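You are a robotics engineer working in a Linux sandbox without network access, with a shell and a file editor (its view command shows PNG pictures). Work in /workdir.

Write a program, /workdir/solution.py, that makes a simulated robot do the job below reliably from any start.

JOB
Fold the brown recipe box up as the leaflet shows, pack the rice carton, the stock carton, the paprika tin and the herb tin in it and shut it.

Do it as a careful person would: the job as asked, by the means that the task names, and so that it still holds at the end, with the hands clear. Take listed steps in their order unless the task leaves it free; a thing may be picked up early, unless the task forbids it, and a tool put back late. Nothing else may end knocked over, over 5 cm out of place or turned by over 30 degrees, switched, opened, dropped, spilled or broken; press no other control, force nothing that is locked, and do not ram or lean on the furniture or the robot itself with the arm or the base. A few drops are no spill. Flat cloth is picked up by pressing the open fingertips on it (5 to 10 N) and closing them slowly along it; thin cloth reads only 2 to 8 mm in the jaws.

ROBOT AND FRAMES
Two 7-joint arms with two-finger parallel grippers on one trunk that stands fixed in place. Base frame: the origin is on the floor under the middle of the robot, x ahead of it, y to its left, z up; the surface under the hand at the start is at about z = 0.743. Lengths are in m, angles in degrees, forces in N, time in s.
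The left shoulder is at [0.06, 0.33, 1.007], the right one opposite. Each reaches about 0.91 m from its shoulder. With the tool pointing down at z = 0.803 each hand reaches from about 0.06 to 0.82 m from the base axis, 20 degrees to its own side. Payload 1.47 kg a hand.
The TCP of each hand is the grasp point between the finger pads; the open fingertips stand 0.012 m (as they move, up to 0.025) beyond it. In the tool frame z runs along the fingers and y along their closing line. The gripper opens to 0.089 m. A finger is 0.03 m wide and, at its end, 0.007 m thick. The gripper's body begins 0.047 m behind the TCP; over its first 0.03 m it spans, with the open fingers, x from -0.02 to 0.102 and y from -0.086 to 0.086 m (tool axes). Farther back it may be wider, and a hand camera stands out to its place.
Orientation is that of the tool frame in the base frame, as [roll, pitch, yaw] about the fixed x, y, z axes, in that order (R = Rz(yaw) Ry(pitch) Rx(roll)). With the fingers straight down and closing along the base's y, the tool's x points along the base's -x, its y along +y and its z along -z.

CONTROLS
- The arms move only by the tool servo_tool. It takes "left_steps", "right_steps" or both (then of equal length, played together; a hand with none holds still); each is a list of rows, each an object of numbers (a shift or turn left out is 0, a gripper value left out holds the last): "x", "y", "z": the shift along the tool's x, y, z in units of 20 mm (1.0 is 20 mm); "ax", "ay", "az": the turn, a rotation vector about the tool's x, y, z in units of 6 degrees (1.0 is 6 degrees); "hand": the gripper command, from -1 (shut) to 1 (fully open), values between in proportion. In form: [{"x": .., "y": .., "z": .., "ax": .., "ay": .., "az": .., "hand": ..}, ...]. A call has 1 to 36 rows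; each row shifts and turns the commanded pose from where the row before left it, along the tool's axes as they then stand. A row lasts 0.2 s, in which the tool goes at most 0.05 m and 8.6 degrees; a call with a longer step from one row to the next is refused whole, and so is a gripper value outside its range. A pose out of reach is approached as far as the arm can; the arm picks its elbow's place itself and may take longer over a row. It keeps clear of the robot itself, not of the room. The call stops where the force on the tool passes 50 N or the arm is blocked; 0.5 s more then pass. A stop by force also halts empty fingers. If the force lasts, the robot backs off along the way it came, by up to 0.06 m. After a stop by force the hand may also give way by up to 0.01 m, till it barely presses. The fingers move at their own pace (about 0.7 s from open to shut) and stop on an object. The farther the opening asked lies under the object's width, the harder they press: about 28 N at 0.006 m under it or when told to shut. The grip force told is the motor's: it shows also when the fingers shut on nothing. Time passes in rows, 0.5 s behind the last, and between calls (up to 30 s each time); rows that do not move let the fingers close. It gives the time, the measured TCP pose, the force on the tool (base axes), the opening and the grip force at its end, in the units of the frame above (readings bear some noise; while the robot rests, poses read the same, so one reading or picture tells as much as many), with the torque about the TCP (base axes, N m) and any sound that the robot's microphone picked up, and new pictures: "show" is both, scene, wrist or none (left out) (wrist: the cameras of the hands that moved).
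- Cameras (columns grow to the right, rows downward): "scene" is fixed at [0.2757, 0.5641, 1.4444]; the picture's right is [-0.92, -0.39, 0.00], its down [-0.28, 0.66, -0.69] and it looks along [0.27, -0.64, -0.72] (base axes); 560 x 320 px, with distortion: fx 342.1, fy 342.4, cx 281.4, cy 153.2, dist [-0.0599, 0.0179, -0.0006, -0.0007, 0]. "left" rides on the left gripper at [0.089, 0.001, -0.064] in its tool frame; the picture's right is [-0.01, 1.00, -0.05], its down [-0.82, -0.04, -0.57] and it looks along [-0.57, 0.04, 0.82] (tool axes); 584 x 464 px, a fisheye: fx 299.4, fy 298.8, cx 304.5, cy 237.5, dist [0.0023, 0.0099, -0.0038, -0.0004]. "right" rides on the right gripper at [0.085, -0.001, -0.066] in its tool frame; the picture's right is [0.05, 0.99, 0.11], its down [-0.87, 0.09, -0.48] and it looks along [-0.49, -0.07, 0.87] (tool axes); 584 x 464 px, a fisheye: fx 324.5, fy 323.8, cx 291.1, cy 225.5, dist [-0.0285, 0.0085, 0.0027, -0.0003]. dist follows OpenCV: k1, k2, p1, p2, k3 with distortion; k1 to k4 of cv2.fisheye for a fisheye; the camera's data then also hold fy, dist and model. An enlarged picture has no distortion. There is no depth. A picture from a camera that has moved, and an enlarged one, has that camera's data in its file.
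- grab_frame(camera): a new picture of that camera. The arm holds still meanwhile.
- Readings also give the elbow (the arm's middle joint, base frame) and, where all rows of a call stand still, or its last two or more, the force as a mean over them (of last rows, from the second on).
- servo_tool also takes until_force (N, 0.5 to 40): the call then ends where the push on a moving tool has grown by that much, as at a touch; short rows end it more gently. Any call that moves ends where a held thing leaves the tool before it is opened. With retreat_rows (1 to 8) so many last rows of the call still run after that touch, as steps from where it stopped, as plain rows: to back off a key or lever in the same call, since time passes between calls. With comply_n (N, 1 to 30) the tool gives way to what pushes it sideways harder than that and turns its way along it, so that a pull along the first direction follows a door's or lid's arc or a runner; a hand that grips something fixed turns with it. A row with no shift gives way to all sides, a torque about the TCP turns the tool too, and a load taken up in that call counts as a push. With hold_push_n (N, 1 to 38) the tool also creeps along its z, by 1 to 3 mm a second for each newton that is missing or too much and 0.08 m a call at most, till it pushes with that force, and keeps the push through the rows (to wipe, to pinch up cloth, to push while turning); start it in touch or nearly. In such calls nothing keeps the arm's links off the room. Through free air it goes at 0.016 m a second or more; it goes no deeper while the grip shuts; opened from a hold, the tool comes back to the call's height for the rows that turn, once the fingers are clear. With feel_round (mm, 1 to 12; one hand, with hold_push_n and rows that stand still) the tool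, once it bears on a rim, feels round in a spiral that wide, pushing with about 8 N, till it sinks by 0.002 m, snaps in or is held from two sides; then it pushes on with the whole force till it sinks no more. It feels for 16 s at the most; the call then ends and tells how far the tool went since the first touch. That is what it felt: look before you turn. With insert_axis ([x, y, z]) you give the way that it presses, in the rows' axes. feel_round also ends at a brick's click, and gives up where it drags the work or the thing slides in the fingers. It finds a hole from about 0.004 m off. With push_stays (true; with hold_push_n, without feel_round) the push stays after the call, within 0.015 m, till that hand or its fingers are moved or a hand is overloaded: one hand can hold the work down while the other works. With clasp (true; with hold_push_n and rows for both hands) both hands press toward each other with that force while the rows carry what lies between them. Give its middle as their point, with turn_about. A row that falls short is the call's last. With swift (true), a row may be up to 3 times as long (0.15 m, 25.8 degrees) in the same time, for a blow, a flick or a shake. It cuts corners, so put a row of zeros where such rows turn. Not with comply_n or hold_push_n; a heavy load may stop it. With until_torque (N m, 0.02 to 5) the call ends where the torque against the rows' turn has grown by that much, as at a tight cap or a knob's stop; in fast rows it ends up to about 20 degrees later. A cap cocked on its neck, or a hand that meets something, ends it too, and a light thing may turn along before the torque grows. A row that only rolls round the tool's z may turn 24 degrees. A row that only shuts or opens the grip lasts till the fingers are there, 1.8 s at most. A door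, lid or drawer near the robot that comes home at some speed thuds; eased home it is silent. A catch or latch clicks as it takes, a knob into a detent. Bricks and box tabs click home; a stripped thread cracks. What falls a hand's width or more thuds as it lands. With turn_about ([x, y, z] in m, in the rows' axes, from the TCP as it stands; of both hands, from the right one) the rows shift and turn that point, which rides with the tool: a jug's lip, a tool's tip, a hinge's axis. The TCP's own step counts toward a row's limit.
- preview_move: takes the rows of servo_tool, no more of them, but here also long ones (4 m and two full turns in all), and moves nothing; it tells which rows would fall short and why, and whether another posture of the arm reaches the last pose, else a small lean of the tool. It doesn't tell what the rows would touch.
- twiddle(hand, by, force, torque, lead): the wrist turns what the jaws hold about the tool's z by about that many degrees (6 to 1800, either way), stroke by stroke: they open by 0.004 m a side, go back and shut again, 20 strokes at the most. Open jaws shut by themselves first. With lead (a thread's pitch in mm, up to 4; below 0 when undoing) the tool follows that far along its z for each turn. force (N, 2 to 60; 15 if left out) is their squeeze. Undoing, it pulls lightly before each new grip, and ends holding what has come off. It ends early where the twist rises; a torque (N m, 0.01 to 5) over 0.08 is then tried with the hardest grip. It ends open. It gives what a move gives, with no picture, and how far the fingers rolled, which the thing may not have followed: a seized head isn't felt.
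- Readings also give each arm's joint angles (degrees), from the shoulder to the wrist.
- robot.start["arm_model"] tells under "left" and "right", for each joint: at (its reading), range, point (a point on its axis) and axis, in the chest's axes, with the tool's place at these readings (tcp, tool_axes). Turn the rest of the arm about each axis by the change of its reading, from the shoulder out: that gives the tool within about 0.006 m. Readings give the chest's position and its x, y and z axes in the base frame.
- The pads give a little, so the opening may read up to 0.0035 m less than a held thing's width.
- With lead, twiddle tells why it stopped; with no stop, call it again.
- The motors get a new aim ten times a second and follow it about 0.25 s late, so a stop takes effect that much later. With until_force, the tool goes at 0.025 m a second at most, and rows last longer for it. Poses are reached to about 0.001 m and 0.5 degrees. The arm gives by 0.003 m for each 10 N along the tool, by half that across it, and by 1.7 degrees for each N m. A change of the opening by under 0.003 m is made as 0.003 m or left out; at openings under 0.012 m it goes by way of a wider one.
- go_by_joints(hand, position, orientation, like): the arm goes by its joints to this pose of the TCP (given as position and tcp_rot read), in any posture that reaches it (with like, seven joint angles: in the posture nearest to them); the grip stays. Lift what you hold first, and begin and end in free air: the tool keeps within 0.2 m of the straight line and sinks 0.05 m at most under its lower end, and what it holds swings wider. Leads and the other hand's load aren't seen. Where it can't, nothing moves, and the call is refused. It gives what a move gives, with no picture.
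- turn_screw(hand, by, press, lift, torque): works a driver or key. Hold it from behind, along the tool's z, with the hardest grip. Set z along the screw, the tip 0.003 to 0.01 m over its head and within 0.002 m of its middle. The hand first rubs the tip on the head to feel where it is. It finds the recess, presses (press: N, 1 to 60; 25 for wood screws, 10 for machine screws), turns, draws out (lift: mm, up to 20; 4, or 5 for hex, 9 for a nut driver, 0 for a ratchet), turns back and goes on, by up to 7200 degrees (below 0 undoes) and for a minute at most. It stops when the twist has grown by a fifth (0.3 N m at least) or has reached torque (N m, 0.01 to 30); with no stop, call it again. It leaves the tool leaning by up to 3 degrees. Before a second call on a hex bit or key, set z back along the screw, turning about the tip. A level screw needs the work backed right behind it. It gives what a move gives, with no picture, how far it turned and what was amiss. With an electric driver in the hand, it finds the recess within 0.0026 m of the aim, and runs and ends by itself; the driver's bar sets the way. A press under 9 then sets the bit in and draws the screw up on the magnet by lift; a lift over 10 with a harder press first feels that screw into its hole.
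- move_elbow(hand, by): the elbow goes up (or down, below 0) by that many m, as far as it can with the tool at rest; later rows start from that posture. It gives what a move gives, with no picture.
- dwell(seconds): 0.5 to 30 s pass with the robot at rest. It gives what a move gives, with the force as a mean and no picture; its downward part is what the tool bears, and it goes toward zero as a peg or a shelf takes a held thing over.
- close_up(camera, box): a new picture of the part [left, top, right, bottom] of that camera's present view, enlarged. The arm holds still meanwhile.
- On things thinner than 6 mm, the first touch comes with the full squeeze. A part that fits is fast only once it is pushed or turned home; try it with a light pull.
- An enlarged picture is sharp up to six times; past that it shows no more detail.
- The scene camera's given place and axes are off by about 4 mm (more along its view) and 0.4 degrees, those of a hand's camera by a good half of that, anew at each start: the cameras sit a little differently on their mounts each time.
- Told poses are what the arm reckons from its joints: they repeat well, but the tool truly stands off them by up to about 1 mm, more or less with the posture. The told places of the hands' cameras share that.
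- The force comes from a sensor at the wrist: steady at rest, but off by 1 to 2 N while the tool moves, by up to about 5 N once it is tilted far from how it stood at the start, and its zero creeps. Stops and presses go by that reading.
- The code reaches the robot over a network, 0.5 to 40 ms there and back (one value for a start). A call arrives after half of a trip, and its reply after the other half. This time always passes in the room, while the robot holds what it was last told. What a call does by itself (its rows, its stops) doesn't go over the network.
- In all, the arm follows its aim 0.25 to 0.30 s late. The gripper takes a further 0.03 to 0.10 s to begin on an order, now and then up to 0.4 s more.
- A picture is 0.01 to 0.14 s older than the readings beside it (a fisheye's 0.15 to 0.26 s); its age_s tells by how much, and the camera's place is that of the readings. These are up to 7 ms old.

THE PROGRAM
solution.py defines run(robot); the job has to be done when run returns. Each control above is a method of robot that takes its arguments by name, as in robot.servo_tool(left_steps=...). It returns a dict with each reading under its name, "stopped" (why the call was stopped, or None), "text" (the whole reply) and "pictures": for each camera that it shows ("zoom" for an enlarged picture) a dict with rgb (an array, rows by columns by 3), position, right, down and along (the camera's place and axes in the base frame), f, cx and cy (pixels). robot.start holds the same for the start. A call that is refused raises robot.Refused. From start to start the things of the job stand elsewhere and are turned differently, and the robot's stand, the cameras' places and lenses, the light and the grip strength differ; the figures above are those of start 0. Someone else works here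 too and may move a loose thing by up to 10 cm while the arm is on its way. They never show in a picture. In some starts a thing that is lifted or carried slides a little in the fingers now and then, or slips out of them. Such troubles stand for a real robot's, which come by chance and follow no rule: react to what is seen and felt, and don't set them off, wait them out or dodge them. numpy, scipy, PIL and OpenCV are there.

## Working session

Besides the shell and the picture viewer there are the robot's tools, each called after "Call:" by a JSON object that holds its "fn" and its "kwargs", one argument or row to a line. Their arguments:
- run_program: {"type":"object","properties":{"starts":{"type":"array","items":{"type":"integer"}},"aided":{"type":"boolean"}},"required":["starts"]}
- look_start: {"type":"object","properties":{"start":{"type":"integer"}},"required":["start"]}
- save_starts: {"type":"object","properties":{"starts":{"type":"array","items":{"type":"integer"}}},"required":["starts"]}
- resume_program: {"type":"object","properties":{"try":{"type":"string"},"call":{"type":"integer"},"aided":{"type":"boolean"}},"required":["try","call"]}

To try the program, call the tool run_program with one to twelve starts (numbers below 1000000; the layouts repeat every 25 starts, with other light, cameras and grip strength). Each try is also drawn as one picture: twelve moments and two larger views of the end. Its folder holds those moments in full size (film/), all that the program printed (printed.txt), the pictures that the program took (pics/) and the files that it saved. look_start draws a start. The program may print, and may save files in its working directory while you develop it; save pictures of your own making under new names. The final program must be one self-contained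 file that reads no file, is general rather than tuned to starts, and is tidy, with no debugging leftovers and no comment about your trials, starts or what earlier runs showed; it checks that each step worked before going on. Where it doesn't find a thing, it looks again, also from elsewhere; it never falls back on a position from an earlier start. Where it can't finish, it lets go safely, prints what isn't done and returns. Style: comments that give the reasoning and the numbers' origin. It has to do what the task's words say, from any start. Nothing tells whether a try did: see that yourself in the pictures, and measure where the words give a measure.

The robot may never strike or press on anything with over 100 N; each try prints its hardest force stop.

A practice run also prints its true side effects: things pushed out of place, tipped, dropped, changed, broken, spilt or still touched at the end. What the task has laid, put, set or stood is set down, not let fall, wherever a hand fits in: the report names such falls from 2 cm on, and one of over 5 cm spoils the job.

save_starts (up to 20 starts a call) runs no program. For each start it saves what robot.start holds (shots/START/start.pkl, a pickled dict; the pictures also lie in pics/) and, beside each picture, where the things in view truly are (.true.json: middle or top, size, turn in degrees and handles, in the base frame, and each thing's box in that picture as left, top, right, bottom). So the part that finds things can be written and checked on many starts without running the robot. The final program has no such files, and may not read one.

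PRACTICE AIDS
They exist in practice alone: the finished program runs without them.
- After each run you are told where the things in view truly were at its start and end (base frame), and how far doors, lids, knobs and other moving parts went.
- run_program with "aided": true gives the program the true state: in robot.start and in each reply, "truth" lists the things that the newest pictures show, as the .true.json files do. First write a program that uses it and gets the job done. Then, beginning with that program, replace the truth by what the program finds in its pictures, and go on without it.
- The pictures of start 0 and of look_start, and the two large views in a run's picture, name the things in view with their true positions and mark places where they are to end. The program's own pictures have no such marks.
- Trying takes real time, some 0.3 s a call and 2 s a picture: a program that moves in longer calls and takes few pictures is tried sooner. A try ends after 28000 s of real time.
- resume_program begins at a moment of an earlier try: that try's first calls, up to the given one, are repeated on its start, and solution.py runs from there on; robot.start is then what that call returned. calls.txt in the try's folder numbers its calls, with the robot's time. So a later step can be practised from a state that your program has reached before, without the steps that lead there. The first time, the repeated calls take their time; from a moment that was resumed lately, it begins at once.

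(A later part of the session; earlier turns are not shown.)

```bash
cd /workdir && cat src/a_base.py
```

```text
import contextlib
import re

import cv2
import numpy as np
from scipy import ndimage, optimize
from scipy.spatial.transform import Rotation

HANDS = ("left", "right")
SIDE = {"left": -1, "right": 1}
OTHER = {"left": "right", "right": "left"}
UP = np.array([0.0, 0.0, 1.0])

# The gripper, from the robot's description.
OPEN = 0.089
FINGER_WIDTH = 0.031
FINGER_END = 0.0065
# A row may go 0.05 m and 8.6 degrees; a call has 36 rows at most.
ROW_SHIFT, ROW_TURN, CALL_ROWS, ROW_TIME = 0.045, 8.3, 36, 0.2


class Trouble(Exception):
    """A step did not work and cannot be put right."""


# ---------------------------------------------------------------- geometry

def sin(degrees):
    return np.sin(np.radians(degrees))


def cos(degrees):
    return np.cos(np.radians(degrees))


def vec(*values):
    return np.array(values, float)


def unit(v):
    v = np.asarray(v, float)
    return v / np.linalg.norm(v, axis=-1, keepdims=True)


def turn(axis, degrees):
    return Rotation.from_rotvec(unit(axis) * np.radians(degrees)).as_matrix()


def wrap(degrees, period=360.0):
    return (degrees + period / 2) % period - period / 2


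def sweep(first, last, step):
    """Values from first (left out) to last, no more than step apart."""
    return np.linspace(first, last, max(1, int(np.ceil(abs(last - first) / step))) + 1)[1:]


def tip_reach(opening):
    """How far the fingertips stand beyond the TCP. They swing on 55 mm links, which gives
    the 12 mm (open) to 25 mm of the robot's description."""
    return np.sqrt(0.055 ** 2 - (opening / 2 - 0.009) ** 2) - 0.030


def finger_thickness(height):
    """From the pad's face to the finger's back, at a height above its tip (measured on the gripper)."""
    return np.interp(height, (0.040, 0.045, 0.050, 0.058), (0.013, 0.017, 0.023, 0.033))


class Pose:
    """A hand's TCP, its axes (as columns) and its opening, in the base frame."""

    def __init__(self, p, axes, opening):
        self.p, self.axes, self.opening = np.asarray(p, float), axes, opening

    def moved(self, shift):
        return Pose(self.p + shift, self.axes, self.opening)

    def opened(self, opening):
        return Pose(self.p, self.axes, opening)

    def turned(self, point, axis, degrees):
        r = turn(axis, degrees)
        return Pose(point + r @ (self.p - point), r @ self.axes, self.opening)

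    @property
    def tip(self):
        return self.p + self.axes[:, 2] * tip_reach(self.opening)

    def extent(self, direction):
        """How far the fingertips' corners stand out from their middle in a direction."""
        x, y, _ = np.abs(direction @ self.axes)
        return x * FINGER_WIDTH / 2 + y * (self.opening / 2 + FINGER_END)

    def backed(self, direction, gap=0.0):
        """Set back so that the leading corner, not the middle, is a gap short of the tip's place."""
        return self.moved(-direction * (self.extent(direction) + gap))


def hand_axes(hand, lean, spin):
    """Tool axes from a lean (the level direction in which the wrist lies from the fingertips,
    as long as the tilt in degrees) and a spin. At spin 0 the hand's camera is on the robot's
    side, at 90 toward the other hand; the last joint allows about 0 to 320 on both arms."""
    tilt = Rotation.from_rotvec(np.radians([-lean[1], lean[0], 0.0])).as_matrix()
    return tilt @ turn(UP, -SIDE[hand] * spin) @ np.diag([-1.0, 1.0, -1.0])


def lean_and_spin(hand, axes):
    """The inverse of hand_axes."""
    wrist = -axes[:, 2]
    level = np.hypot(wrist[0], wrist[1])
    lean = wrist[:2] / max(level, 1e-9) * np.degrees(np.arctan2(level, wrist[2]))
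    x = hand_axes(hand, lean, 0).T @ axes[:, 0]
    return lean, (SIDE[hand] * np.degrees(np.arctan2(x[1], x[0])) + 45) % 360 - 45


# ---------------------------------------------------------------- the arms

class Arms:
    """Moves the hands through absolute poses. Rows count from the commanded pose, not the
    measured one, so that pose is tracked here. Both hands get rows in every call, which keeps
    up the push of a hand that holds the work."""

    def __init__(self, robot):
        self.robot, self.reply = robot, robot.start
        self.aim = {hand: self.measured(hand) for hand in HANDS}
        self.zero = {hand: np.zeros(3) for hand in HANDS}
        self.heard, self.carrier = "", None

    def measured(self, hand):
        axes = Rotation.from_euler("xyz", self.reply[hand + "_tcp_rot"], degrees=True)
        return Pose(self.reply[hand + "_position"], axes.as_matrix(), self.reply[hand + "_width"])

    def tare(self, hand):
        """The wrist sensor's zero depends on the tilt, so it is taken anew before a touch."""
        self.zero[hand] = np.array(self.reply[hand + "_force"])

    def settle(self, hand):
        """For a hand in free air. The elbow wanders over many moves, which uses up the last
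        joint's range; with an upright hand the fifth joint shows how far. Relative rows add up
        their errors, by some 2 mm in a long swing. Both are put right, and the sensor is tared."""
        goal = self.aim[hand]
        if goal.axes[2, 2] < -0.99 and abs(self.reply[hand + "_joint angles"][4]) > 22:
            with contextlib.suppress(self.robot.Refused):
                self.reply = self.robot.move_elbow(hand=hand, by=0.2)
        drift = self.measured(hand).p - goal.p
        if np.linalg.norm(drift) > 0.0013 and np.linalg.norm(self.reply[hand + "_force"]) < 6:
            self.aim[hand] = goal.moved(drift)
            self.move(hand, goal)
        self.tare(hand)

    def force(self, hand):
        return np.array(self.reply[hand + "_force"]) - self.zero[hand]

    @staticmethod
    def _row(a, b):
        shift = a.axes.T @ (b.p - a.p) / 0.02
        twist = Rotation.from_matrix(a.axes.T @ b.axes).as_rotvec(degrees=True) / 6
        grip = np.clip(2 * b.opening / OPEN - 1, -1, 1)
        return dict(zip(("x", "y", "z", "ax", "ay", "az", "hand"), map(float, [*shift, *twist, grip])))

    def fill(self, paths, step=ROW_SHIFT):
        """Both hands' paths, equally long and cut into pieces that fit a row."""
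        filled = {hand: [self.aim[hand]] for hand in HANDS}
        for i in range(max(len(path) for path in paths.values())):
            legs, count = {}, 1
            for hand in HANDS:
                a = filled[hand][-1]
                b = paths[hand][i] if i < len(paths.get(hand, ())) else a
                twist = Rotation.from_matrix(a.axes.T @ b.axes).as_rotvec()
                legs[hand] = a, b, twist
                count = max(count, int(np.ceil(np.linalg.norm(b.p - a.p) / step)),
                            int(np.ceil(np.degrees(np.linalg.norm(twist)) / ROW_TURN)))
            for hand, (a, b, twist) in legs.items():
                for t in np.arange(1, count + 1) / count:
                    filled[hand].append(Pose(a.p + t * (b.p - a.p),
                                             a.axes @ Rotation.from_rotvec(t * twist).as_matrix(),
                                             a.opening + t * (b.opening - a.opening)))
        return filled

    def play(self, paths, step=ROW_SHIFT, **options):
        """Runs {hand: [poses]} together. True if an until_force touch ended it."""
        while any(paths.values()):
            filled = self.fill(paths, step)
            rows = {hand + "_steps": [self._row(a, b) for a, b in zip(poses, poses[1:CALL_ROWS + 1])]
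                    for hand, poses in filled.items()}
            self.reply = self.robot.servo_tool(**rows, **options)
            self.heard += str(self.reply.get("heard", ""))
            stopped, text = self.reply["stopped"], self.reply["text"]
            row = re.search(r"stopped in row (\d+)", text)
            done = int(row.group(1)) if row else len(rows["left_steps"])
            short = [hand for hand in HANDS if hand + " hand out of reach" in text]
            for hand, poses in filled.items():
                lost = stopped or hand in short
                self.aim[hand] = self.measured(hand).opened(poses[done].opening) if lost else poses[done]
            # The robot also stops when a flap that slides between the open fingers leaves one of them.
            false_alarm = stopped and "left the tool" in stopped and not self.carrier
            if stopped and not false_alarm and "until_force" in options:
                return True
            if short or (stopped and not false_alarm):
                raise Trouble(stopped or f"the {short[0]} hand fell short of its aim")
            paths = {hand: poses[done + (not stopped):] for hand, poses in filled.items()}
        return False

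    def move(self, hand, *poses, step=ROW_SHIFT, **options):
        return self.play({hand: list(poses)}, step, **options)

    def shift(self, hand, by, step=ROW_SHIFT):
        self.move(hand, self.aim[hand].moved(by), step=step)

    def wait(self, seconds):
        self.move("left", *[self.aim["left"]] * max(1, round(seconds / ROW_TIME)))

    def route(self, hand, goal, height, start=None):
        """Poses that go up to a fingertip height, over and down to the goal. Lean and spin change
        on the way over, so the last joint always turns the way that it can. A hand that leans
        toward its own shoulder lines up with the forearm, where the wrist flips; so the way to
        and from a lean toward the robot bulges toward the other arm."""
        start = start or self.aim[hand]
        a, b = (pose.tip + UP * max(0.0, height - pose.tip[2]) for pose in (start, goal))
        (lean_a, spin_a), (lean_b, spin_b) = (lean_and_spin(hand, pose.axes) for pose in (start, goal))
        around = any(lean[0] < -12 and SIDE[hand] * lean[1] > -12 for lean in (lean_a, lean_b))
        bulge = vec(0, SIDE[hand] * 15) * (around and np.linalg.norm(lean_b - lean_a) > 15)
        swing = np.hypot(spin_b - spin_a, np.linalg.norm(lean_b - lean_a) + 2 * np.linalg.norm(bulge))
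        count = int(max(np.linalg.norm(b - a) / ROW_SHIFT, swing / ROW_TURN) * 1.1) + 1
        poses = [start.moved(a - start.tip)]
        for t in np.arange(1, count + 1) / count:
            lean = lean_a + t * (lean_b - lean_a) + 4 * t * (1 - t) * bulge
            axes = hand_axes(hand, lean, spin_a + t * (spin_b - spin_a))
            poses.append(Pose(a + t * (b - a) - axes[:, 2] * tip_reach(goal.opening), axes, goal.opening))
        # Stops act 0.25 s late; at 12 mm a row a knock on the way down stays well under 100 N.
        return poses + [goal.moved(UP * z) for z in sweep(b[2] - goal.tip[2], 0, 0.012)]

    def reseat(self, hand, pose):
        """Goes to a pose in the posture that all later moves count on: elbow up and a little
        outward, wrist not flipped, last joint far from its ends."""
        orientation = Rotation.from_matrix(pose.axes).as_euler("xyz", degrees=True)
        self.reply = self.robot.go_by_joints(hand=hand, position=pose.p.tolist(), orientation=orientation.tolist(),
                                             like=[20, -15, -5, 130, -2, 62, -78])
        self.aim[hand] = pose.opened(self.aim[hand].opening)

    def press(self, hand, direction, newtons, travel, step=0.0015):
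        """Advances in small steps until the hand pushes with that force; False if it has gone
        the travel without. Arm and fingers together give about 1 mm for 2.2 N."""
        gone = 0.0
        for _ in range(int(travel / step) + 6):
            missing = newtons + self.force(hand) @ direction
            if abs(missing) < 0.15 * newtons + 0.3:
                return True
            if gone >= travel:
                break
            advance = np.clip(missing / 2200, -step, step)
            self.shift(hand, direction * advance)
            gone += advance
        return -self.force(hand) @ direction > 0.5 * newtons
```

```bash
cd /workdir && cat src/e_goods.py
```

```text
# ---------------------------------------------------------------- moving the goods

# Goods are carried just high enough to pass over the others, which are about 30 mm high.
LIFT = 0.042
# This far under an item's width is a firm hold short of the full squeeze.
SQUEEZE = 0.005


def reach_left(hand, pose):
    """How much farther the arm could stretch. By the arm's model the wrist joint lies 0.247 m
    behind the TCP and 0.076 m off the tool's axis, and comes 0.637 m from the shoulder."""
    wrist = pose.p - 0.247 * pose.axes[:, 2] - vec(0.06, -SIDE[hand] * 0.33, 1.007)
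    along = wrist @ pose.axes[:, 2]
    return 0.637 - np.hypot(along, np.linalg.norm(wrist - along * pose.axes[:, 2]) - 0.076)


def lid_room(box, pose):
    """Seen from above, the gap between the upright lid with its wings and the hand's camera,
    body, microphone and knuckles, which are taken as discs of 30 mm radius."""
    if "back" not in box.folds:
        return np.inf
    knuckle = 0.024 + 0.36 * pose.opening
    discs = vec((0.09, 0), (0.03, 0), (-0.03, 0), (0, knuckle), (0, -knuckle))
    across, back, _ = ((pose.p + at_height(discs, -0.09) @ pose.axes.T - box.origin) @ box.axes).T
    return np.hypot(np.maximum(np.abs(across) - box.length / 2 - 0.7 * box.height, 0), back - box.width / 2).min() - 0.03


def around_lid(bench, hand, goal, z):
    """A route at a height: straight if that clears the lid, else out to a lane beside the box,
    where the hand has room to turn, along it and in again."""
    route, box = bench.arms.route, bench.box
    if min(lid_room(box, pose) for pose in route(hand, goal, z)) > 0.015:
        return route(hand, goal, z)
    out, lane = box.way(hand, 1, 0, 0), box.at(hand, box.length / 2 + box.height + 0.115, 0, 0)
    first, last = (pose.moved(out * max(0.0, (lane - pose.tip) @ out) + UP * max(0.0, z - pose.tip[2]))
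                   for pose in (bench.arms.aim[hand], goal))
    return route(hand, first, z) + route(hand, last, z, first) + route(hand, goal, z, last)


def travel(bench, hand, goal):
    bench.arms.move(hand, *around_lid(bench, hand, goal, bench.level + 0.09))
    bench.arms.settle(hand)


def waiting(bench, hand):
    """The pose in which a hand is clear of all that the other does with the goods."""
    return Pose((0.4, -SIDE[hand] * 0.33, bench.level + 0.22), hand_axes(hand, (0, 0), 45), 0.0)


def overlap(a, b):
    """The area (square m) that two convex outlines share."""
    return cv2.intersectConvexConvex(*(cv2.convexHull(np.float32(outline[:, :2])) for outline in (a, b)))[0]


class Grasp:
    """How a hand holds an item: across its width, with the fingertips a depth below its top and
    a shift behind its middle, and leaning backward (against the item's heading)."""

    def __init__(self, hand, depth, lean=0.0, shift=0.0):
        self.hand, self.depth, self.lean, self.shift = hand, depth, lean, shift

    def spin(self, item):
        return (-SIDE[self.hand] * item.heading + 45) % 360 - 45

    def pose(self, item, opening):
        """The TCP is the same for every opening, so opening and shutting do not drag the item."""
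        ahead = vec(cos(item.heading), sin(item.heading), 0)
        axes = hand_axes(self.hand, -self.lean * ahead, self.spin(item))
        low = max(item.size[2] - self.depth, 0.005 + FINGER_WIDTH / 2 * abs(sin(self.lean)))
        return Pose(item.foot + UP * low - self.shift * ahead - axes[:, 2] * tip_reach(item.size[1]), axes, opening)

    def possible(self, bench, item):
        """In reach and clear of the lid. The last joint turns 175 degrees either way from where
        the camera faces away from the shoulder; 20 of them are left for the elbow's wandering."""
        inward = np.degrees(np.arctan2(0.33 + SIDE[self.hand] * item.foot[1], item.foot[0] - 0.06))
        pose = self.pose(item, item.size[1] + 0.02)
        return (abs(self.spin(item) + inward - 180) < 155 and reach_left(self.hand, pose) > 0.012
                and lid_room(bench.box, pose) > 0.01)

    def facing(self, bench, item):
        """The item with that of its equal headings which needs least turning and leaves room
        for the fingers. None if there is no such heading."""
        things = [other.outline() for other in bench.items.values() if other.name != item.name]
        things += bench.box.outlines()[:1]
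        headings = np.arange(0, 360, 15) if item.round else item.heading + np.array([0, 180])
        options = [option for option in (item.moved(item.foot, heading) for heading in headings)
                   if self.possible(bench, option) and not any(overlap(with_fingers(option)[1], thing) for thing in things)]
        return min(options, key=lambda option: abs(self.spin(option) - 45), default=None)


def nearer_hand(bench, item):
    return "right" if (item.foot - bench.box.origin * ("back" in bench.box.folds))[1] < 0 else "left"


def pick(bench, name, grasp):
    """Takes an item, after a last look from right above it. False if it has been moved or was
    not caught; bench.items then holds what is known of its place."""
    arms, hand, item = bench.arms, grasp.hand, grasp.facing(bench, bench.items[name])
    wide = min(OPEN, item.size[1] + 0.02)
    travel(bench, hand, grasp.pose(item, wide).moved(UP * 0.07))
    views = bench.views([hand])
    seen = fit_item(views, item, 0.001) or search_item(views, name, bench.level)
    if not seen:
        travel(bench, hand, waiting(bench, hand))
    bench.items[name] = seen or bench.search(name)
    if not seen or np.linalg.norm(seen.foot - item.foot) > 0.02:
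        return False
    item = seen.moved(seen.foot, item.heading + (0 if item.round else wrap(seen.heading - item.heading, 180)))
    if not grasp.possible(bench, item):
        return False
    around = grasp.pose(item, wide)
    arms.move(hand, around.moved(UP * 0.045), around.moved(UP * (grasp.depth + 0.008)), step=0.012)
    if not arms.move(hand, around, until_force=6):
        arms.move(hand, around.opened(item.size[1] - SQUEEZE))
        if holding(arms, hand):
            bench.items[name], arms.carrier = item, hand
            return True
        arms.move(hand, around)
    arms.shift(hand, UP * 0.06)
    return False


def holding(arms, hand):
    return arms.reply[hand + "_grasp_force"] > 5 and arms.measured(hand).opening > arms.aim[hand].opening + 0.0008


def carry(bench, hand, path):
    """Carries the held item along a path. False if it slips out."""
    arms = bench.arms
    try:
        arms.move(hand, *path, step=0.025)
        arms.settle(hand)
    except Trouble:
        if holding(arms, hand):
            raise
    if not holding(arms, hand):
        arms.carrier = None
    return arms.carrier is not None


def release(arms, hand):
    arms.carrier = None
    arms.move(hand, arms.aim[hand].opened(arms.aim[hand].opening + 2 * SQUEEZE))
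    arms.shift(hand, UP * 0.03, step=0.008)


def set_down(bench, grasp, goal, way_back):
    """Lowers the held item until it bears on its support and lets go. False if it slipped out,
    or if something is in the way; then it is taken back to where it stood."""
    arms, hand = bench.arms, grasp.hand
    down = grasp.pose(goal, arms.aim[hand].opening)
    arms.move(hand, down.moved(-UP * 0.004), until_force=3)
    arrived = holding(arms, hand) and arms.measured(hand).p[2] < down.p[2] + 0.016
    if arrived:
        bench.items[goal.name] = goal
    elif holding(arms, hand) and carry(bench, hand, way_back):
        arms.move(hand, grasp.pose(bench.items[goal.name], down.opening).moved(-UP * 0.004), until_force=3)
    release(arms, hand)
    return arrived


def with_fingers(item):
    """Outlines of an item and of the room that the opened fingers need beside it."""
    fingers = Item("fingers", item.foot, item.heading, (FINGER_WIDTH, item.size[1] + 0.046, 0.0))
    return [item.outline(), fingers.outline()]


def free_spot(bench, grasp, item, taboo):
    """The nearest place for an item that is clear of the taboo cells, the table's edges and the
    other goods. One that an upright hand does not reach counts as far, for it has to be fetched."""
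    others = [other for other in bench.items.values() if other.name != item.name]
    for_item = taboo | (bench.table.depth(MAP) < 0.012) | footprint(sum(map(with_fingers, others), []), 0.01)
    for_fingers = footprint([other.outline() for other in others], 0.01)
    middle, best = MAP[len(MAP) // 2, MAP.shape[1] // 2], (np.inf, None)
    for heading in bench.table.heading + np.arange(0, 360, 45):
        body, fingers = with_fingers(item.moved((*middle, bench.level), heading))
        clash = sum(cv2.filter2D(np.float32(cells_used), -1, np.float32(footprint([outline])))
                    for cells_used, outline in ((for_item, body), (for_fingers, fingers)))
        spots = MAP[::2, ::2][clash[::2, ::2] < 0.5]
        distances = np.linalg.norm(spots - item.foot[:2], axis=1)
        for index in np.argsort(distances):
            goal = item.moved((*spots[index], bench.level), heading)
            cost = distances[index] + abs(grasp.spin(goal) - 45) / 9000
            if cost > best[0]:
                break
            if grasp.possible(bench, goal):
                cost += reach_left(grasp.hand, Grasp(grasp.hand, grasp.depth).pose(goal, 0.0)) < 0.018
                best = min(best, (cost, goal), key=lambda option: option[0])
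    return best[1]


def parking(bench, name, taboo):
    """The most upright grasp that takes an item to a free spot, and that spot; leaning toward
    the robot adds reach. If the item is hemmed in, a neighbour goes first."""
    loose = [item for item in bench.items.values() if item.name not in bench.packed]
    for item in sorted(loose, key=lambda other: np.linalg.norm(other.foot - bench.items[name].foot)):
        for lean in (0, 12, -12, 24, -24, 36, -36, 48, -48):
            grasp = Grasp(nearer_hand(bench, item), 0.02, lean)
            goal = grasp.facing(bench, item) and free_spot(bench, grasp, item, taboo)
            if goal:
                return grasp, goal
    raise Trouble(f"no hand can get the {name} to a free spot")


def set_aside(bench, name, taboo):
    for _ in range(6):
        grasp, goal = parking(bench, name, taboo)
        travel(bench, OTHER[grasp.hand], waiting(bench, OTHER[grasp.hand]))
        if pick(bench, goal.name, grasp):
            start = bench.arms.aim[grasp.hand]
            path = around_lid(bench, grasp.hand, grasp.pose(goal, start.opening).moved(UP * 0.02), start.tip[2] + LIFT)
            if carry(bench, grasp.hand, path) and set_down(bench, grasp, goal, path[::-1]) and goal.name == name:
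                return
    raise Trouble(f"the {name} could not be moved aside")


def shove(bench, hand, name, to_left):
    """Pushes a packed item sideways along the floor with the flat of the shut fingers."""
    arms, item = bench.arms, bench.items[name]
    way = -bench.box.axes[:, 0] * np.sign(to_left)
    # The rib on the finger's back begins 9 mm up, so 15 mm below the top it is the rib that pushes.
    behind = item.foot + UP * (item.size[2] - 0.015) - way * (item.size[1] / 2 + finger_thickness(0.0))
    touching = bench.box.pose(hand, behind, (0, -12) if item.round else (0, 0))
    ready = touching.moved(-way * 0.004)
    arms.move(hand, ready.moved(UP * 0.03))
    if not arms.move(hand, ready, until_force=5):
        arms.move(hand, touching.moved(way * abs(to_left)), ready.moved(way * abs(to_left)), step=0.004)
        bench.items[name] = item.moved(item.foot + way * abs(to_left), item.heading)
    arms.shift(hand, UP * 0.03)


def berth(bench, name):
    """Where an item is set down in the box, how far it is then pushed to the left, and the depth
    of the grasp. The stock goes along one side wall, the tins beside it against the front and
    the back, the rice along the other side. Fingers need more room than the goods, so the first
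    three are set down with room to spare and then pushed up close. The rice comes last: one
    finger goes between the tins. 13 mm stay free at the sides and 7 mm in front for the lid's flaps."""
    box, item = bench.box, bench.items[name]
    stock, rice = bench.items["stock carton"], bench.items["rice carton"]
    side, wall = nearer_hand(bench, stock), box.length / 2 - 0.0085
    tin = max(other.size[1] for other in bench.items.values() if other.round)

    def finger_room(goods, depth):
        return finger_thickness(box.height - goods.size[2] + depth) + 0.004

    spare = 2 * wall - 0.013 - stock.size[1] - tin - rice.size[1] - 0.004
    rice_depth = next((d for d in (0.018, 0.016, 0.014, 0.012) if finger_room(rice, d) < spare - 0.003), 0.010)
    gap = max(0.0, spare - finger_room(rice, rice_depth)) / 4
    if item is rice:
        depth, back = rice_depth, 0.002
        first = last = -wall + finger_room(rice, depth) + gap + rice.size[1] / 2
    elif item is stock:
        depth, back = 0.013, 0.002
        last = wall - 0.013 - gap - stock.size[1] / 2
        first = min(last, wall - finger_room(stock, depth) - 0.004 - stock.size[1] / 2)
    else:
        depth, room = 0.015, (box.width - item.size[1] - CARD) / 2
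        back = 0.007 - room if any(bench.items[other].round for other in bench.packed) else room - 0.004
        last = wall - 0.013 - 2 * gap - stock.size[1] - 0.001 - tin / 2
        first = min(last, last + gap - 0.018)
    return item.moved(box.at(side, first, back, CARD), box.heading), SIDE[side] * (first - last), depth


def put_in(bench, name, grasp):
    """Carries the held item low over the table to the box's side, looks whether the box is still
    where it was, and takes the item over the wall to its berth."""
    hand, start = grasp.hand, bench.arms.aim[grasp.hand]

    def over():
        return grasp.pose(berth(bench, name)[0], start.opening).moved(UP * (bench.box.height + 0.015))

    beside = over().turned(over().p, UP, -SIDE[hand] * 25).moved(
        bench.box.at(hand, bench.box.length / 2 + 0.07, -0.025, CARD) - berth(bench, name)[0].foot)
    low = start.tip[2] + LIFT
    path = around_lid(bench, hand, beside.moved(UP * (low - beside.tip[2])), low) + [beside]
    if not carry(bench, hand, path):
        return False
    bench.locate([hand])
    goal, to_left, _ = berth(bench, name)
    if not (carry(bench, hand, [over()]) and set_down(bench, grasp, goal, [over()] + path[::-1])):
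        return False
    bench.packed.append(name)
    if abs(to_left) > 0.002:
        shove(bench, hand, name, to_left)
    return True


def look_inside(bench, hand):
    """Finds the box and the packed goods from over its middle, where no wall hides any of them."""
    pose = bench.box.pose(hand, bench.box.at(hand, 0.075, -0.03, 0.13), spin=270)
    bench.go({hand: pose.moved(-0.088 * pose.axes[:, 0] - 0.06 * bench.box.axes[:, 1])})
    bench.arms.shift(hand, 0.06 * bench.box.axes[:, 1])
    bench.locate([hand])
    return {name: fit_item(bench.latest, bench.items[name], 0.001) for name in bench.packed}


def drag(bench, hand, item, shift):
    """Slides a packed item by a light press on its top, which leaves the box where it is."""
    arms = bench.arms
    bench.go({hand: bench.box.pose(hand, item.foot + UP * (item.size[2] + 0.008), spin=270)})
    arms.move(hand, arms.aim[hand].moved(-UP * 0.02), until_force=2)
    bench.press_down(hand, 4, 0.006)
    arms.shift(hand, shift + 0.001 * unit(shift), step=0.003)
    arms.shift(hand, UP * 0.02)


def pack_item(bench, name):
    for _ in range(8):
        hand = nearer_hand(bench, bench.items[name])
        travel(bench, OTHER[hand], waiting(bench, OTHER[hand]))
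        # The microphone sticks out 57 mm toward the upright lid: tins are held leaning away from it.
        grasp = Grasp(hand, berth(bench, name)[2], *((10, 0.005) if bench.items[name].round else ()))
        if not grasp.facing(bench, bench.items[name]):
            set_aside(bench, name, footprint(bench.box.outlines(), 0.07))
        elif pick(bench, name, grasp) and put_in(bench, name, grasp):
            bench.look([hand], spin=0)
            for other in bench.packed:
                fit_item(bench.latest, bench.items[other], 0.001)
            return
    raise Trouble(f"the {name} could not be packed")


def pack(bench):
    for name in ("stock carton", "paprika tin", "herb tin", "rice carton"):
        pack_item(bench, name)
```

```bash
cd /workdir && cat src/b_box.py src/d_bench.py src/g_run.py
```

```text
# ---------------------------------------------------------------- the box

CARD = 0.003


def cut_pattern(length, width, height):
    """The flat blank that the leaflet draws, for a box of that size. Coordinates: u along the
    box's length to the right, v from the front wall toward the lid, from the floor's middle.
    Gives {panel: (parent, a point of its crease, the way it points from there, outline)}.
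    The allowances are the die's: one card thickness for each layer that a panel has to pass."""
    a, b = length / 2, width / 2
    ear, lid = a - 0.0035, a - 0.0112
    rim = b + height
    nose = rim + width - 0.003
    ear_end, wing, tuck = ear + b - 0.0045, 0.85 * height, 0.9 * height
    inner, inner_end = a + height + 0.007, a + 2 * height + 0.0057

    def both(half):
        return half + [(-u, v) for u, v in half[::-1]]

    panels = {
        "floor": (None, (0, 0), (0, 1), both([(a, -b), (a, b)])),
        "front": ("floor", (0, -b), (0, -1), both([(ear, -rim), (ear, -b)])),
        "back": ("floor", (0, b), (0, 1), both([(ear, b), (ear, rim)])),
        "lid": ("back", (0, rim), (0, 1), both([(lid, rim), (lid, nose)])),
        "tuck": ("lid", (0, nose), (0, 1), both([
            (lid - 0.003, nose), (lid - 0.004, nose + tuck - 0.02),
            (lid - 0.010, nose + tuck - 0.006), (lid - 0.024, nose + tuck)])),
    }
    for hand, s in SIDE.items():
        half = {
            "outer": ("floor", a, [(a, -b - 0.001), (a + height, -b - 0.001),
                                   (a + height, b + 0.001), (a, b + 0.001)]),
            "top": (hand + " outer", a + height, [(a + height, 0.0025 - b), (inner, 0.0025 - b),
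                                                  (inner, b - 0.0025), (a + height, b - 0.0025)]),
            "inner": (hand + " top", inner, [(inner, 0.0025 - b), (inner_end, 0.006 - b),
                                             (inner_end, b - 0.006), (inner, b - 0.0025)]),
            "wing": ("lid", lid, [(lid, rim + 0.003), (lid + 0.15 * wing, rim + 0.0045),
                                  (lid + 0.45 * wing, rim + 0.11 * width),
                                  (lid + 0.72 * wing, rim + 0.24 * width),
                                  (lid + wing, rim + 0.44 * width), (lid + wing, nose - 0.027),
                                  (lid, nose - 0.008)]),
        }
        for wall, t in (("front", -1), ("back", 1)):
            outline = [(ear, b + 0.0035), (ear_end, b + 0.003), (ear_end, rim - 0.018),
                       (ear + 0.6 * (ear_end - ear), rim - 0.0045), (ear, rim - 0.002)]
            half[wall + " ear"] = (wall, ear, [(u, t * v) for u, v in outline[::t]])
        for name, (parent, crease, outline) in half.items():
            panels[f"{hand} {name}"] = (parent, (s * crease, 0), (s, 0), [(s * u, v) for u, v in outline[::s]])
    return panels


class Box:
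    """Where the box lies, how large it is and how far each crease is folded (degrees).
    Its origin is on the table under the floor's middle; at heading 0 the lid points along x."""

    def __init__(self, origin, heading, size, folds=None):
        self.origin, self.heading = np.array(origin, float), float(heading)
        self.length, self.width, self.height = self.size = tuple(size)
        self.folds = dict(folds or {})

    @property
    def axes(self):
        return turn(UP, self.heading - 90)

    def moved(self, origin, heading):
        return Box(origin, heading, self.size, self.folds)

    def way(self, hand, out, back, up):
        """A direction, with the first coordinate counted toward that hand's own side."""
        return self.axes @ vec(SIDE[hand] * out, back, up)

    def at(self, hand, out, back, up):
        return self.origin + self.way(hand, out, back, up)

    def pose(self, hand, tip, lean=(0, 0), spin=0, opening=0.0):
        """The hand with the middle of its fingertips at a point, leaning (outward, backward)."""
        axes = hand_axes(hand, self.way(hand, *lean, 0), spin - SIDE[hand] * self.heading)
        return Pose(tip - axes[:, 2] * tip_reach(opening), axes, opening)

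    def panels(self):
        """{panel: (outline of its middle plane, normal of its inner face)} in the base frame."""
        frames, placed = {None: (self.axes, self.origin + UP * CARD / 2)}, {}
        for name, (parent, crease, way, outline) in cut_pattern(*self.size).items():
            r, t = frames[parent]
            fold = turn((way[1], -way[0], 0), self.folds.get(name, 0.0))
            crease = vec(*crease, 0)
            r, t = frames[name] = r @ fold, t + r @ (crease - fold @ crease)
            placed[name] = np.array(outline) @ r[:, :2].T + t, r[:, 2]
        return placed

    def outlines(self):
        return [outline for outline, _ in self.panels().values()]


# ---------------------------------------------------------------- the bench

WALLS = ("front", "back", "lid")


class Bench:
    """The arms and cameras, and all that is known of the table, the box and the goods."""

    def __init__(self, robot):
        self.robot, self.arms = robot, Arms(robot)
        self.cameras = {hand: Camera() for hand in HANDS}
        self.table, self.items, self.packed, self.latest = None, {}, [], []
        # A middling mailer box on a surface at the stated height; the survey replaces all of it.
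        self.box = Box((0.5, 0.0, 0.743), 0.0, (0.21, 0.136, 0.062))

    @property
    def level(self):
        return self.box.origin[2]

    def go(self, goals, height=0.1):
        """Takes hands to poses by way of a height above the table. They take turns if their
        cameras, which stand 0.1 m out from the fingers, would meet."""
        routes = {hand: self.arms.route(hand, goal, self.level + height) for hand, goal in goals.items()}
        left, right = ([pose.p + 0.1 * pose.axes[:, 0] for pose in poses] for poses in self.arms.fill(routes).values())
        apart = np.linalg.norm(np.subtract(left, right), axis=1).min() > 0.06
        for turn_of in [routes] if apart else [{hand: routes[hand]} for hand in routes]:
            self.arms.play(turn_of)
        for hand in goals:
            self.arms.settle(hand)

    def hover(self, hand, out, back, lean, spin, up=CARD):
        """Shut fingers with their lowest corner 4 mm over a point of the box."""
        return self.box.pose(hand, self.box.at(hand, out, back, up), lean, spin).backed(-UP, 0.004)

    def press_down(self, hand, newtons, travel):
        if not self.arms.press(hand, -UP, newtons, travel, 0.006):
            raise Trouble(f"the {hand} hand found nothing to press on")

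    def stand_clear(self):
        """Sets down what is carried, lets go of the card and draws the hands back along their
        fingers, as far as each of these moves can be made."""
        arms, failure = self.arms, contextlib.suppress(Trouble, self.robot.Refused)
        if arms.carrier:
            with failure:
                arms.move(arms.carrier, arms.aim[arms.carrier].moved(-UP * 0.1), until_force=3)
            arms.carrier = None
        for hand in HANDS:
            here = arms.measured(hand)
            eased = here.opened(min(OPEN, here.opening + 0.012) if here.opening > 0.001 else 0.0)
            with failure:
                arms.move(hand, eased)
                arms.shift(hand, -0.08 * here.axes[:, 2], step=0.012)

    def views(self, hands=HANDS):
        self.latest = [View(self.robot.grab_frame(camera=hand)["pictures"][hand], self.cameras[hand]) for hand in hands]
        return self.latest

    def overhead(self, hand, x, y, spin):
        return Pose((x, -SIDE[hand] * y, self.level + 0.32), hand_axes(hand, (0, 0), spin), 0.0)

    def scan(self):
        """Pictures of the whole table. The cameras look outward, back, inward and ahead, so
        that nothing stays hidden and the errors of their mounts show."""
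        views = []
        for place in ((0.55, 0.17, 90), (0.62, 0.17, 180), (0.55, 0.2, 270), (0.4, 0.17, 20)):
            self.go({hand: self.overhead(hand, *place) for hand in HANDS}, 0.29)
            views += self.views()
        return views

    def survey(self):
        for hand in HANDS:
            self.arms.reseat(hand, self.overhead(hand, 0.45, 0.27, 90))
        for _ in range(3):
            views = self.scan()
            balance(views, self.level)
            self.box, share = fit_box(views, search_box(views, self.box, range(-180, 180, 5)), height_doubt=0.01)
            if share > 0.5:
                break
        else:
            raise Trouble("the flat box is not to be seen")
        self.feel_level()
        self.box, _ = fit_box(views, self.box, reaches=(0.005, 0.003), height_doubt=1e-5)
        for name in PRINTS:
            self.items[name] = search_item(views, name, self.level) or self.search(name)
        covered = footprint(self.box.outlines(), 0.008) | footprint([i.outline() for i in self.items.values()], 0.025)
        self.table = Table(views, self.level, covered)

    def feel_level(self):
        """A touch on the flat card gives the table's height to half a millimetre."""
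        hand = "left" if self.box.origin[1] > 0 else "right"
        tip = self.box.at(hand, 0, 0.02, 0.015)
        self.go({hand: Pose(tip + UP * tip_reach(0.0), hand_axes(hand, (0, 0), 20), 0.0),
                 OTHER[hand]: self.overhead(OTHER[hand], 0.42, 0.25, 20)}, 0.05)
        if not self.arms.move(hand, self.arms.aim[hand].moved(-UP * 0.025), step=0.002, until_force=3):
            raise Trouble("the table is not at the height that the cameras show")
        self.box.origin[2] = self.arms.measured(hand).tip[2] - CARD + 0.0003
        self.arms.shift(hand, UP * 0.05)

    def search(self, name):
        for _ in range(2):
            item = search_item(self.scan(), name, self.level)
            if item:
                return item
        raise Trouble(f"the {name} is not to be seen")

    def lookout(self, hand, spin):
        """The pose that puts the camera over the box's front corner on the hand's side. From
        there the walls stand out against the table; at spin 270 the lid is in view as well."""
        pose = self.box.pose(hand, self.box.at(hand, 0.21 if spin else 0.14, -0.09 if spin else -0.12, 0.17), spin=spin)
        return pose.moved(-0.088 * pose.axes[:, 0])

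    def look(self, hands=HANDS, folds=(), spin=270):
        """Finds the box anew, with free hands."""
        self.go({hand: self.lookout(hand, spin) for hand in hands}, 0.11)
        return self.locate(hands, folds)

    def locate(self, hands, folds=()):
        """Fits the box where it should be. If it is not there, it is looked for all over the
        pictures, and then, if no hand holds anything, from other places."""
        views = self.views(hands)
        box, share = fit_box(views, self.box, folds)
        busy = any(self.arms.measured(hand).opening > self.arms.aim[hand].opening + 0.0008 for hand in HANDS)
        for again in (False, True):
            if share > 0.6 or (again and (share > 0.4 or busy)):
                break
            views = self.scan() if again else views
            guess = search_box(views, self.box, self.box.heading + np.arange(-40, 41, 5))
            box, share = max((box, share), fit_box(views, guess, folds), key=lambda fit: fit[1])
        if share < 0.3:
            raise Trouble("the box does not look as it should")
        self.box = box
        return box


# ---------------------------------------------------------------- the job

STEPS = (
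    ("finding the box and the goods", Bench.survey),
    ("laying the flat box out", lay_out),
    ("raising the front and back walls", raise_walls),
    ("folding the ears in", fold_ears),
    ("rolling the side walls in", fold_sides),
    ("packing the goods", pack),
    ("folding the lid's wings", fold_wings),
    ("shutting the lid", shut_lid),
)


def run(robot):
    bench = Bench(robot)
    for number, (_, step) in enumerate(STEPS):
        try:
            step(bench)
        except (Trouble, robot.Refused) as trouble:
            bench.stand_clear()
            print(f"Stopped: {trouble}. Not done: {', '.join(name for name, _ in STEPS[number:])}.")
            return
    print("The box is folded, packed and shut.")
```

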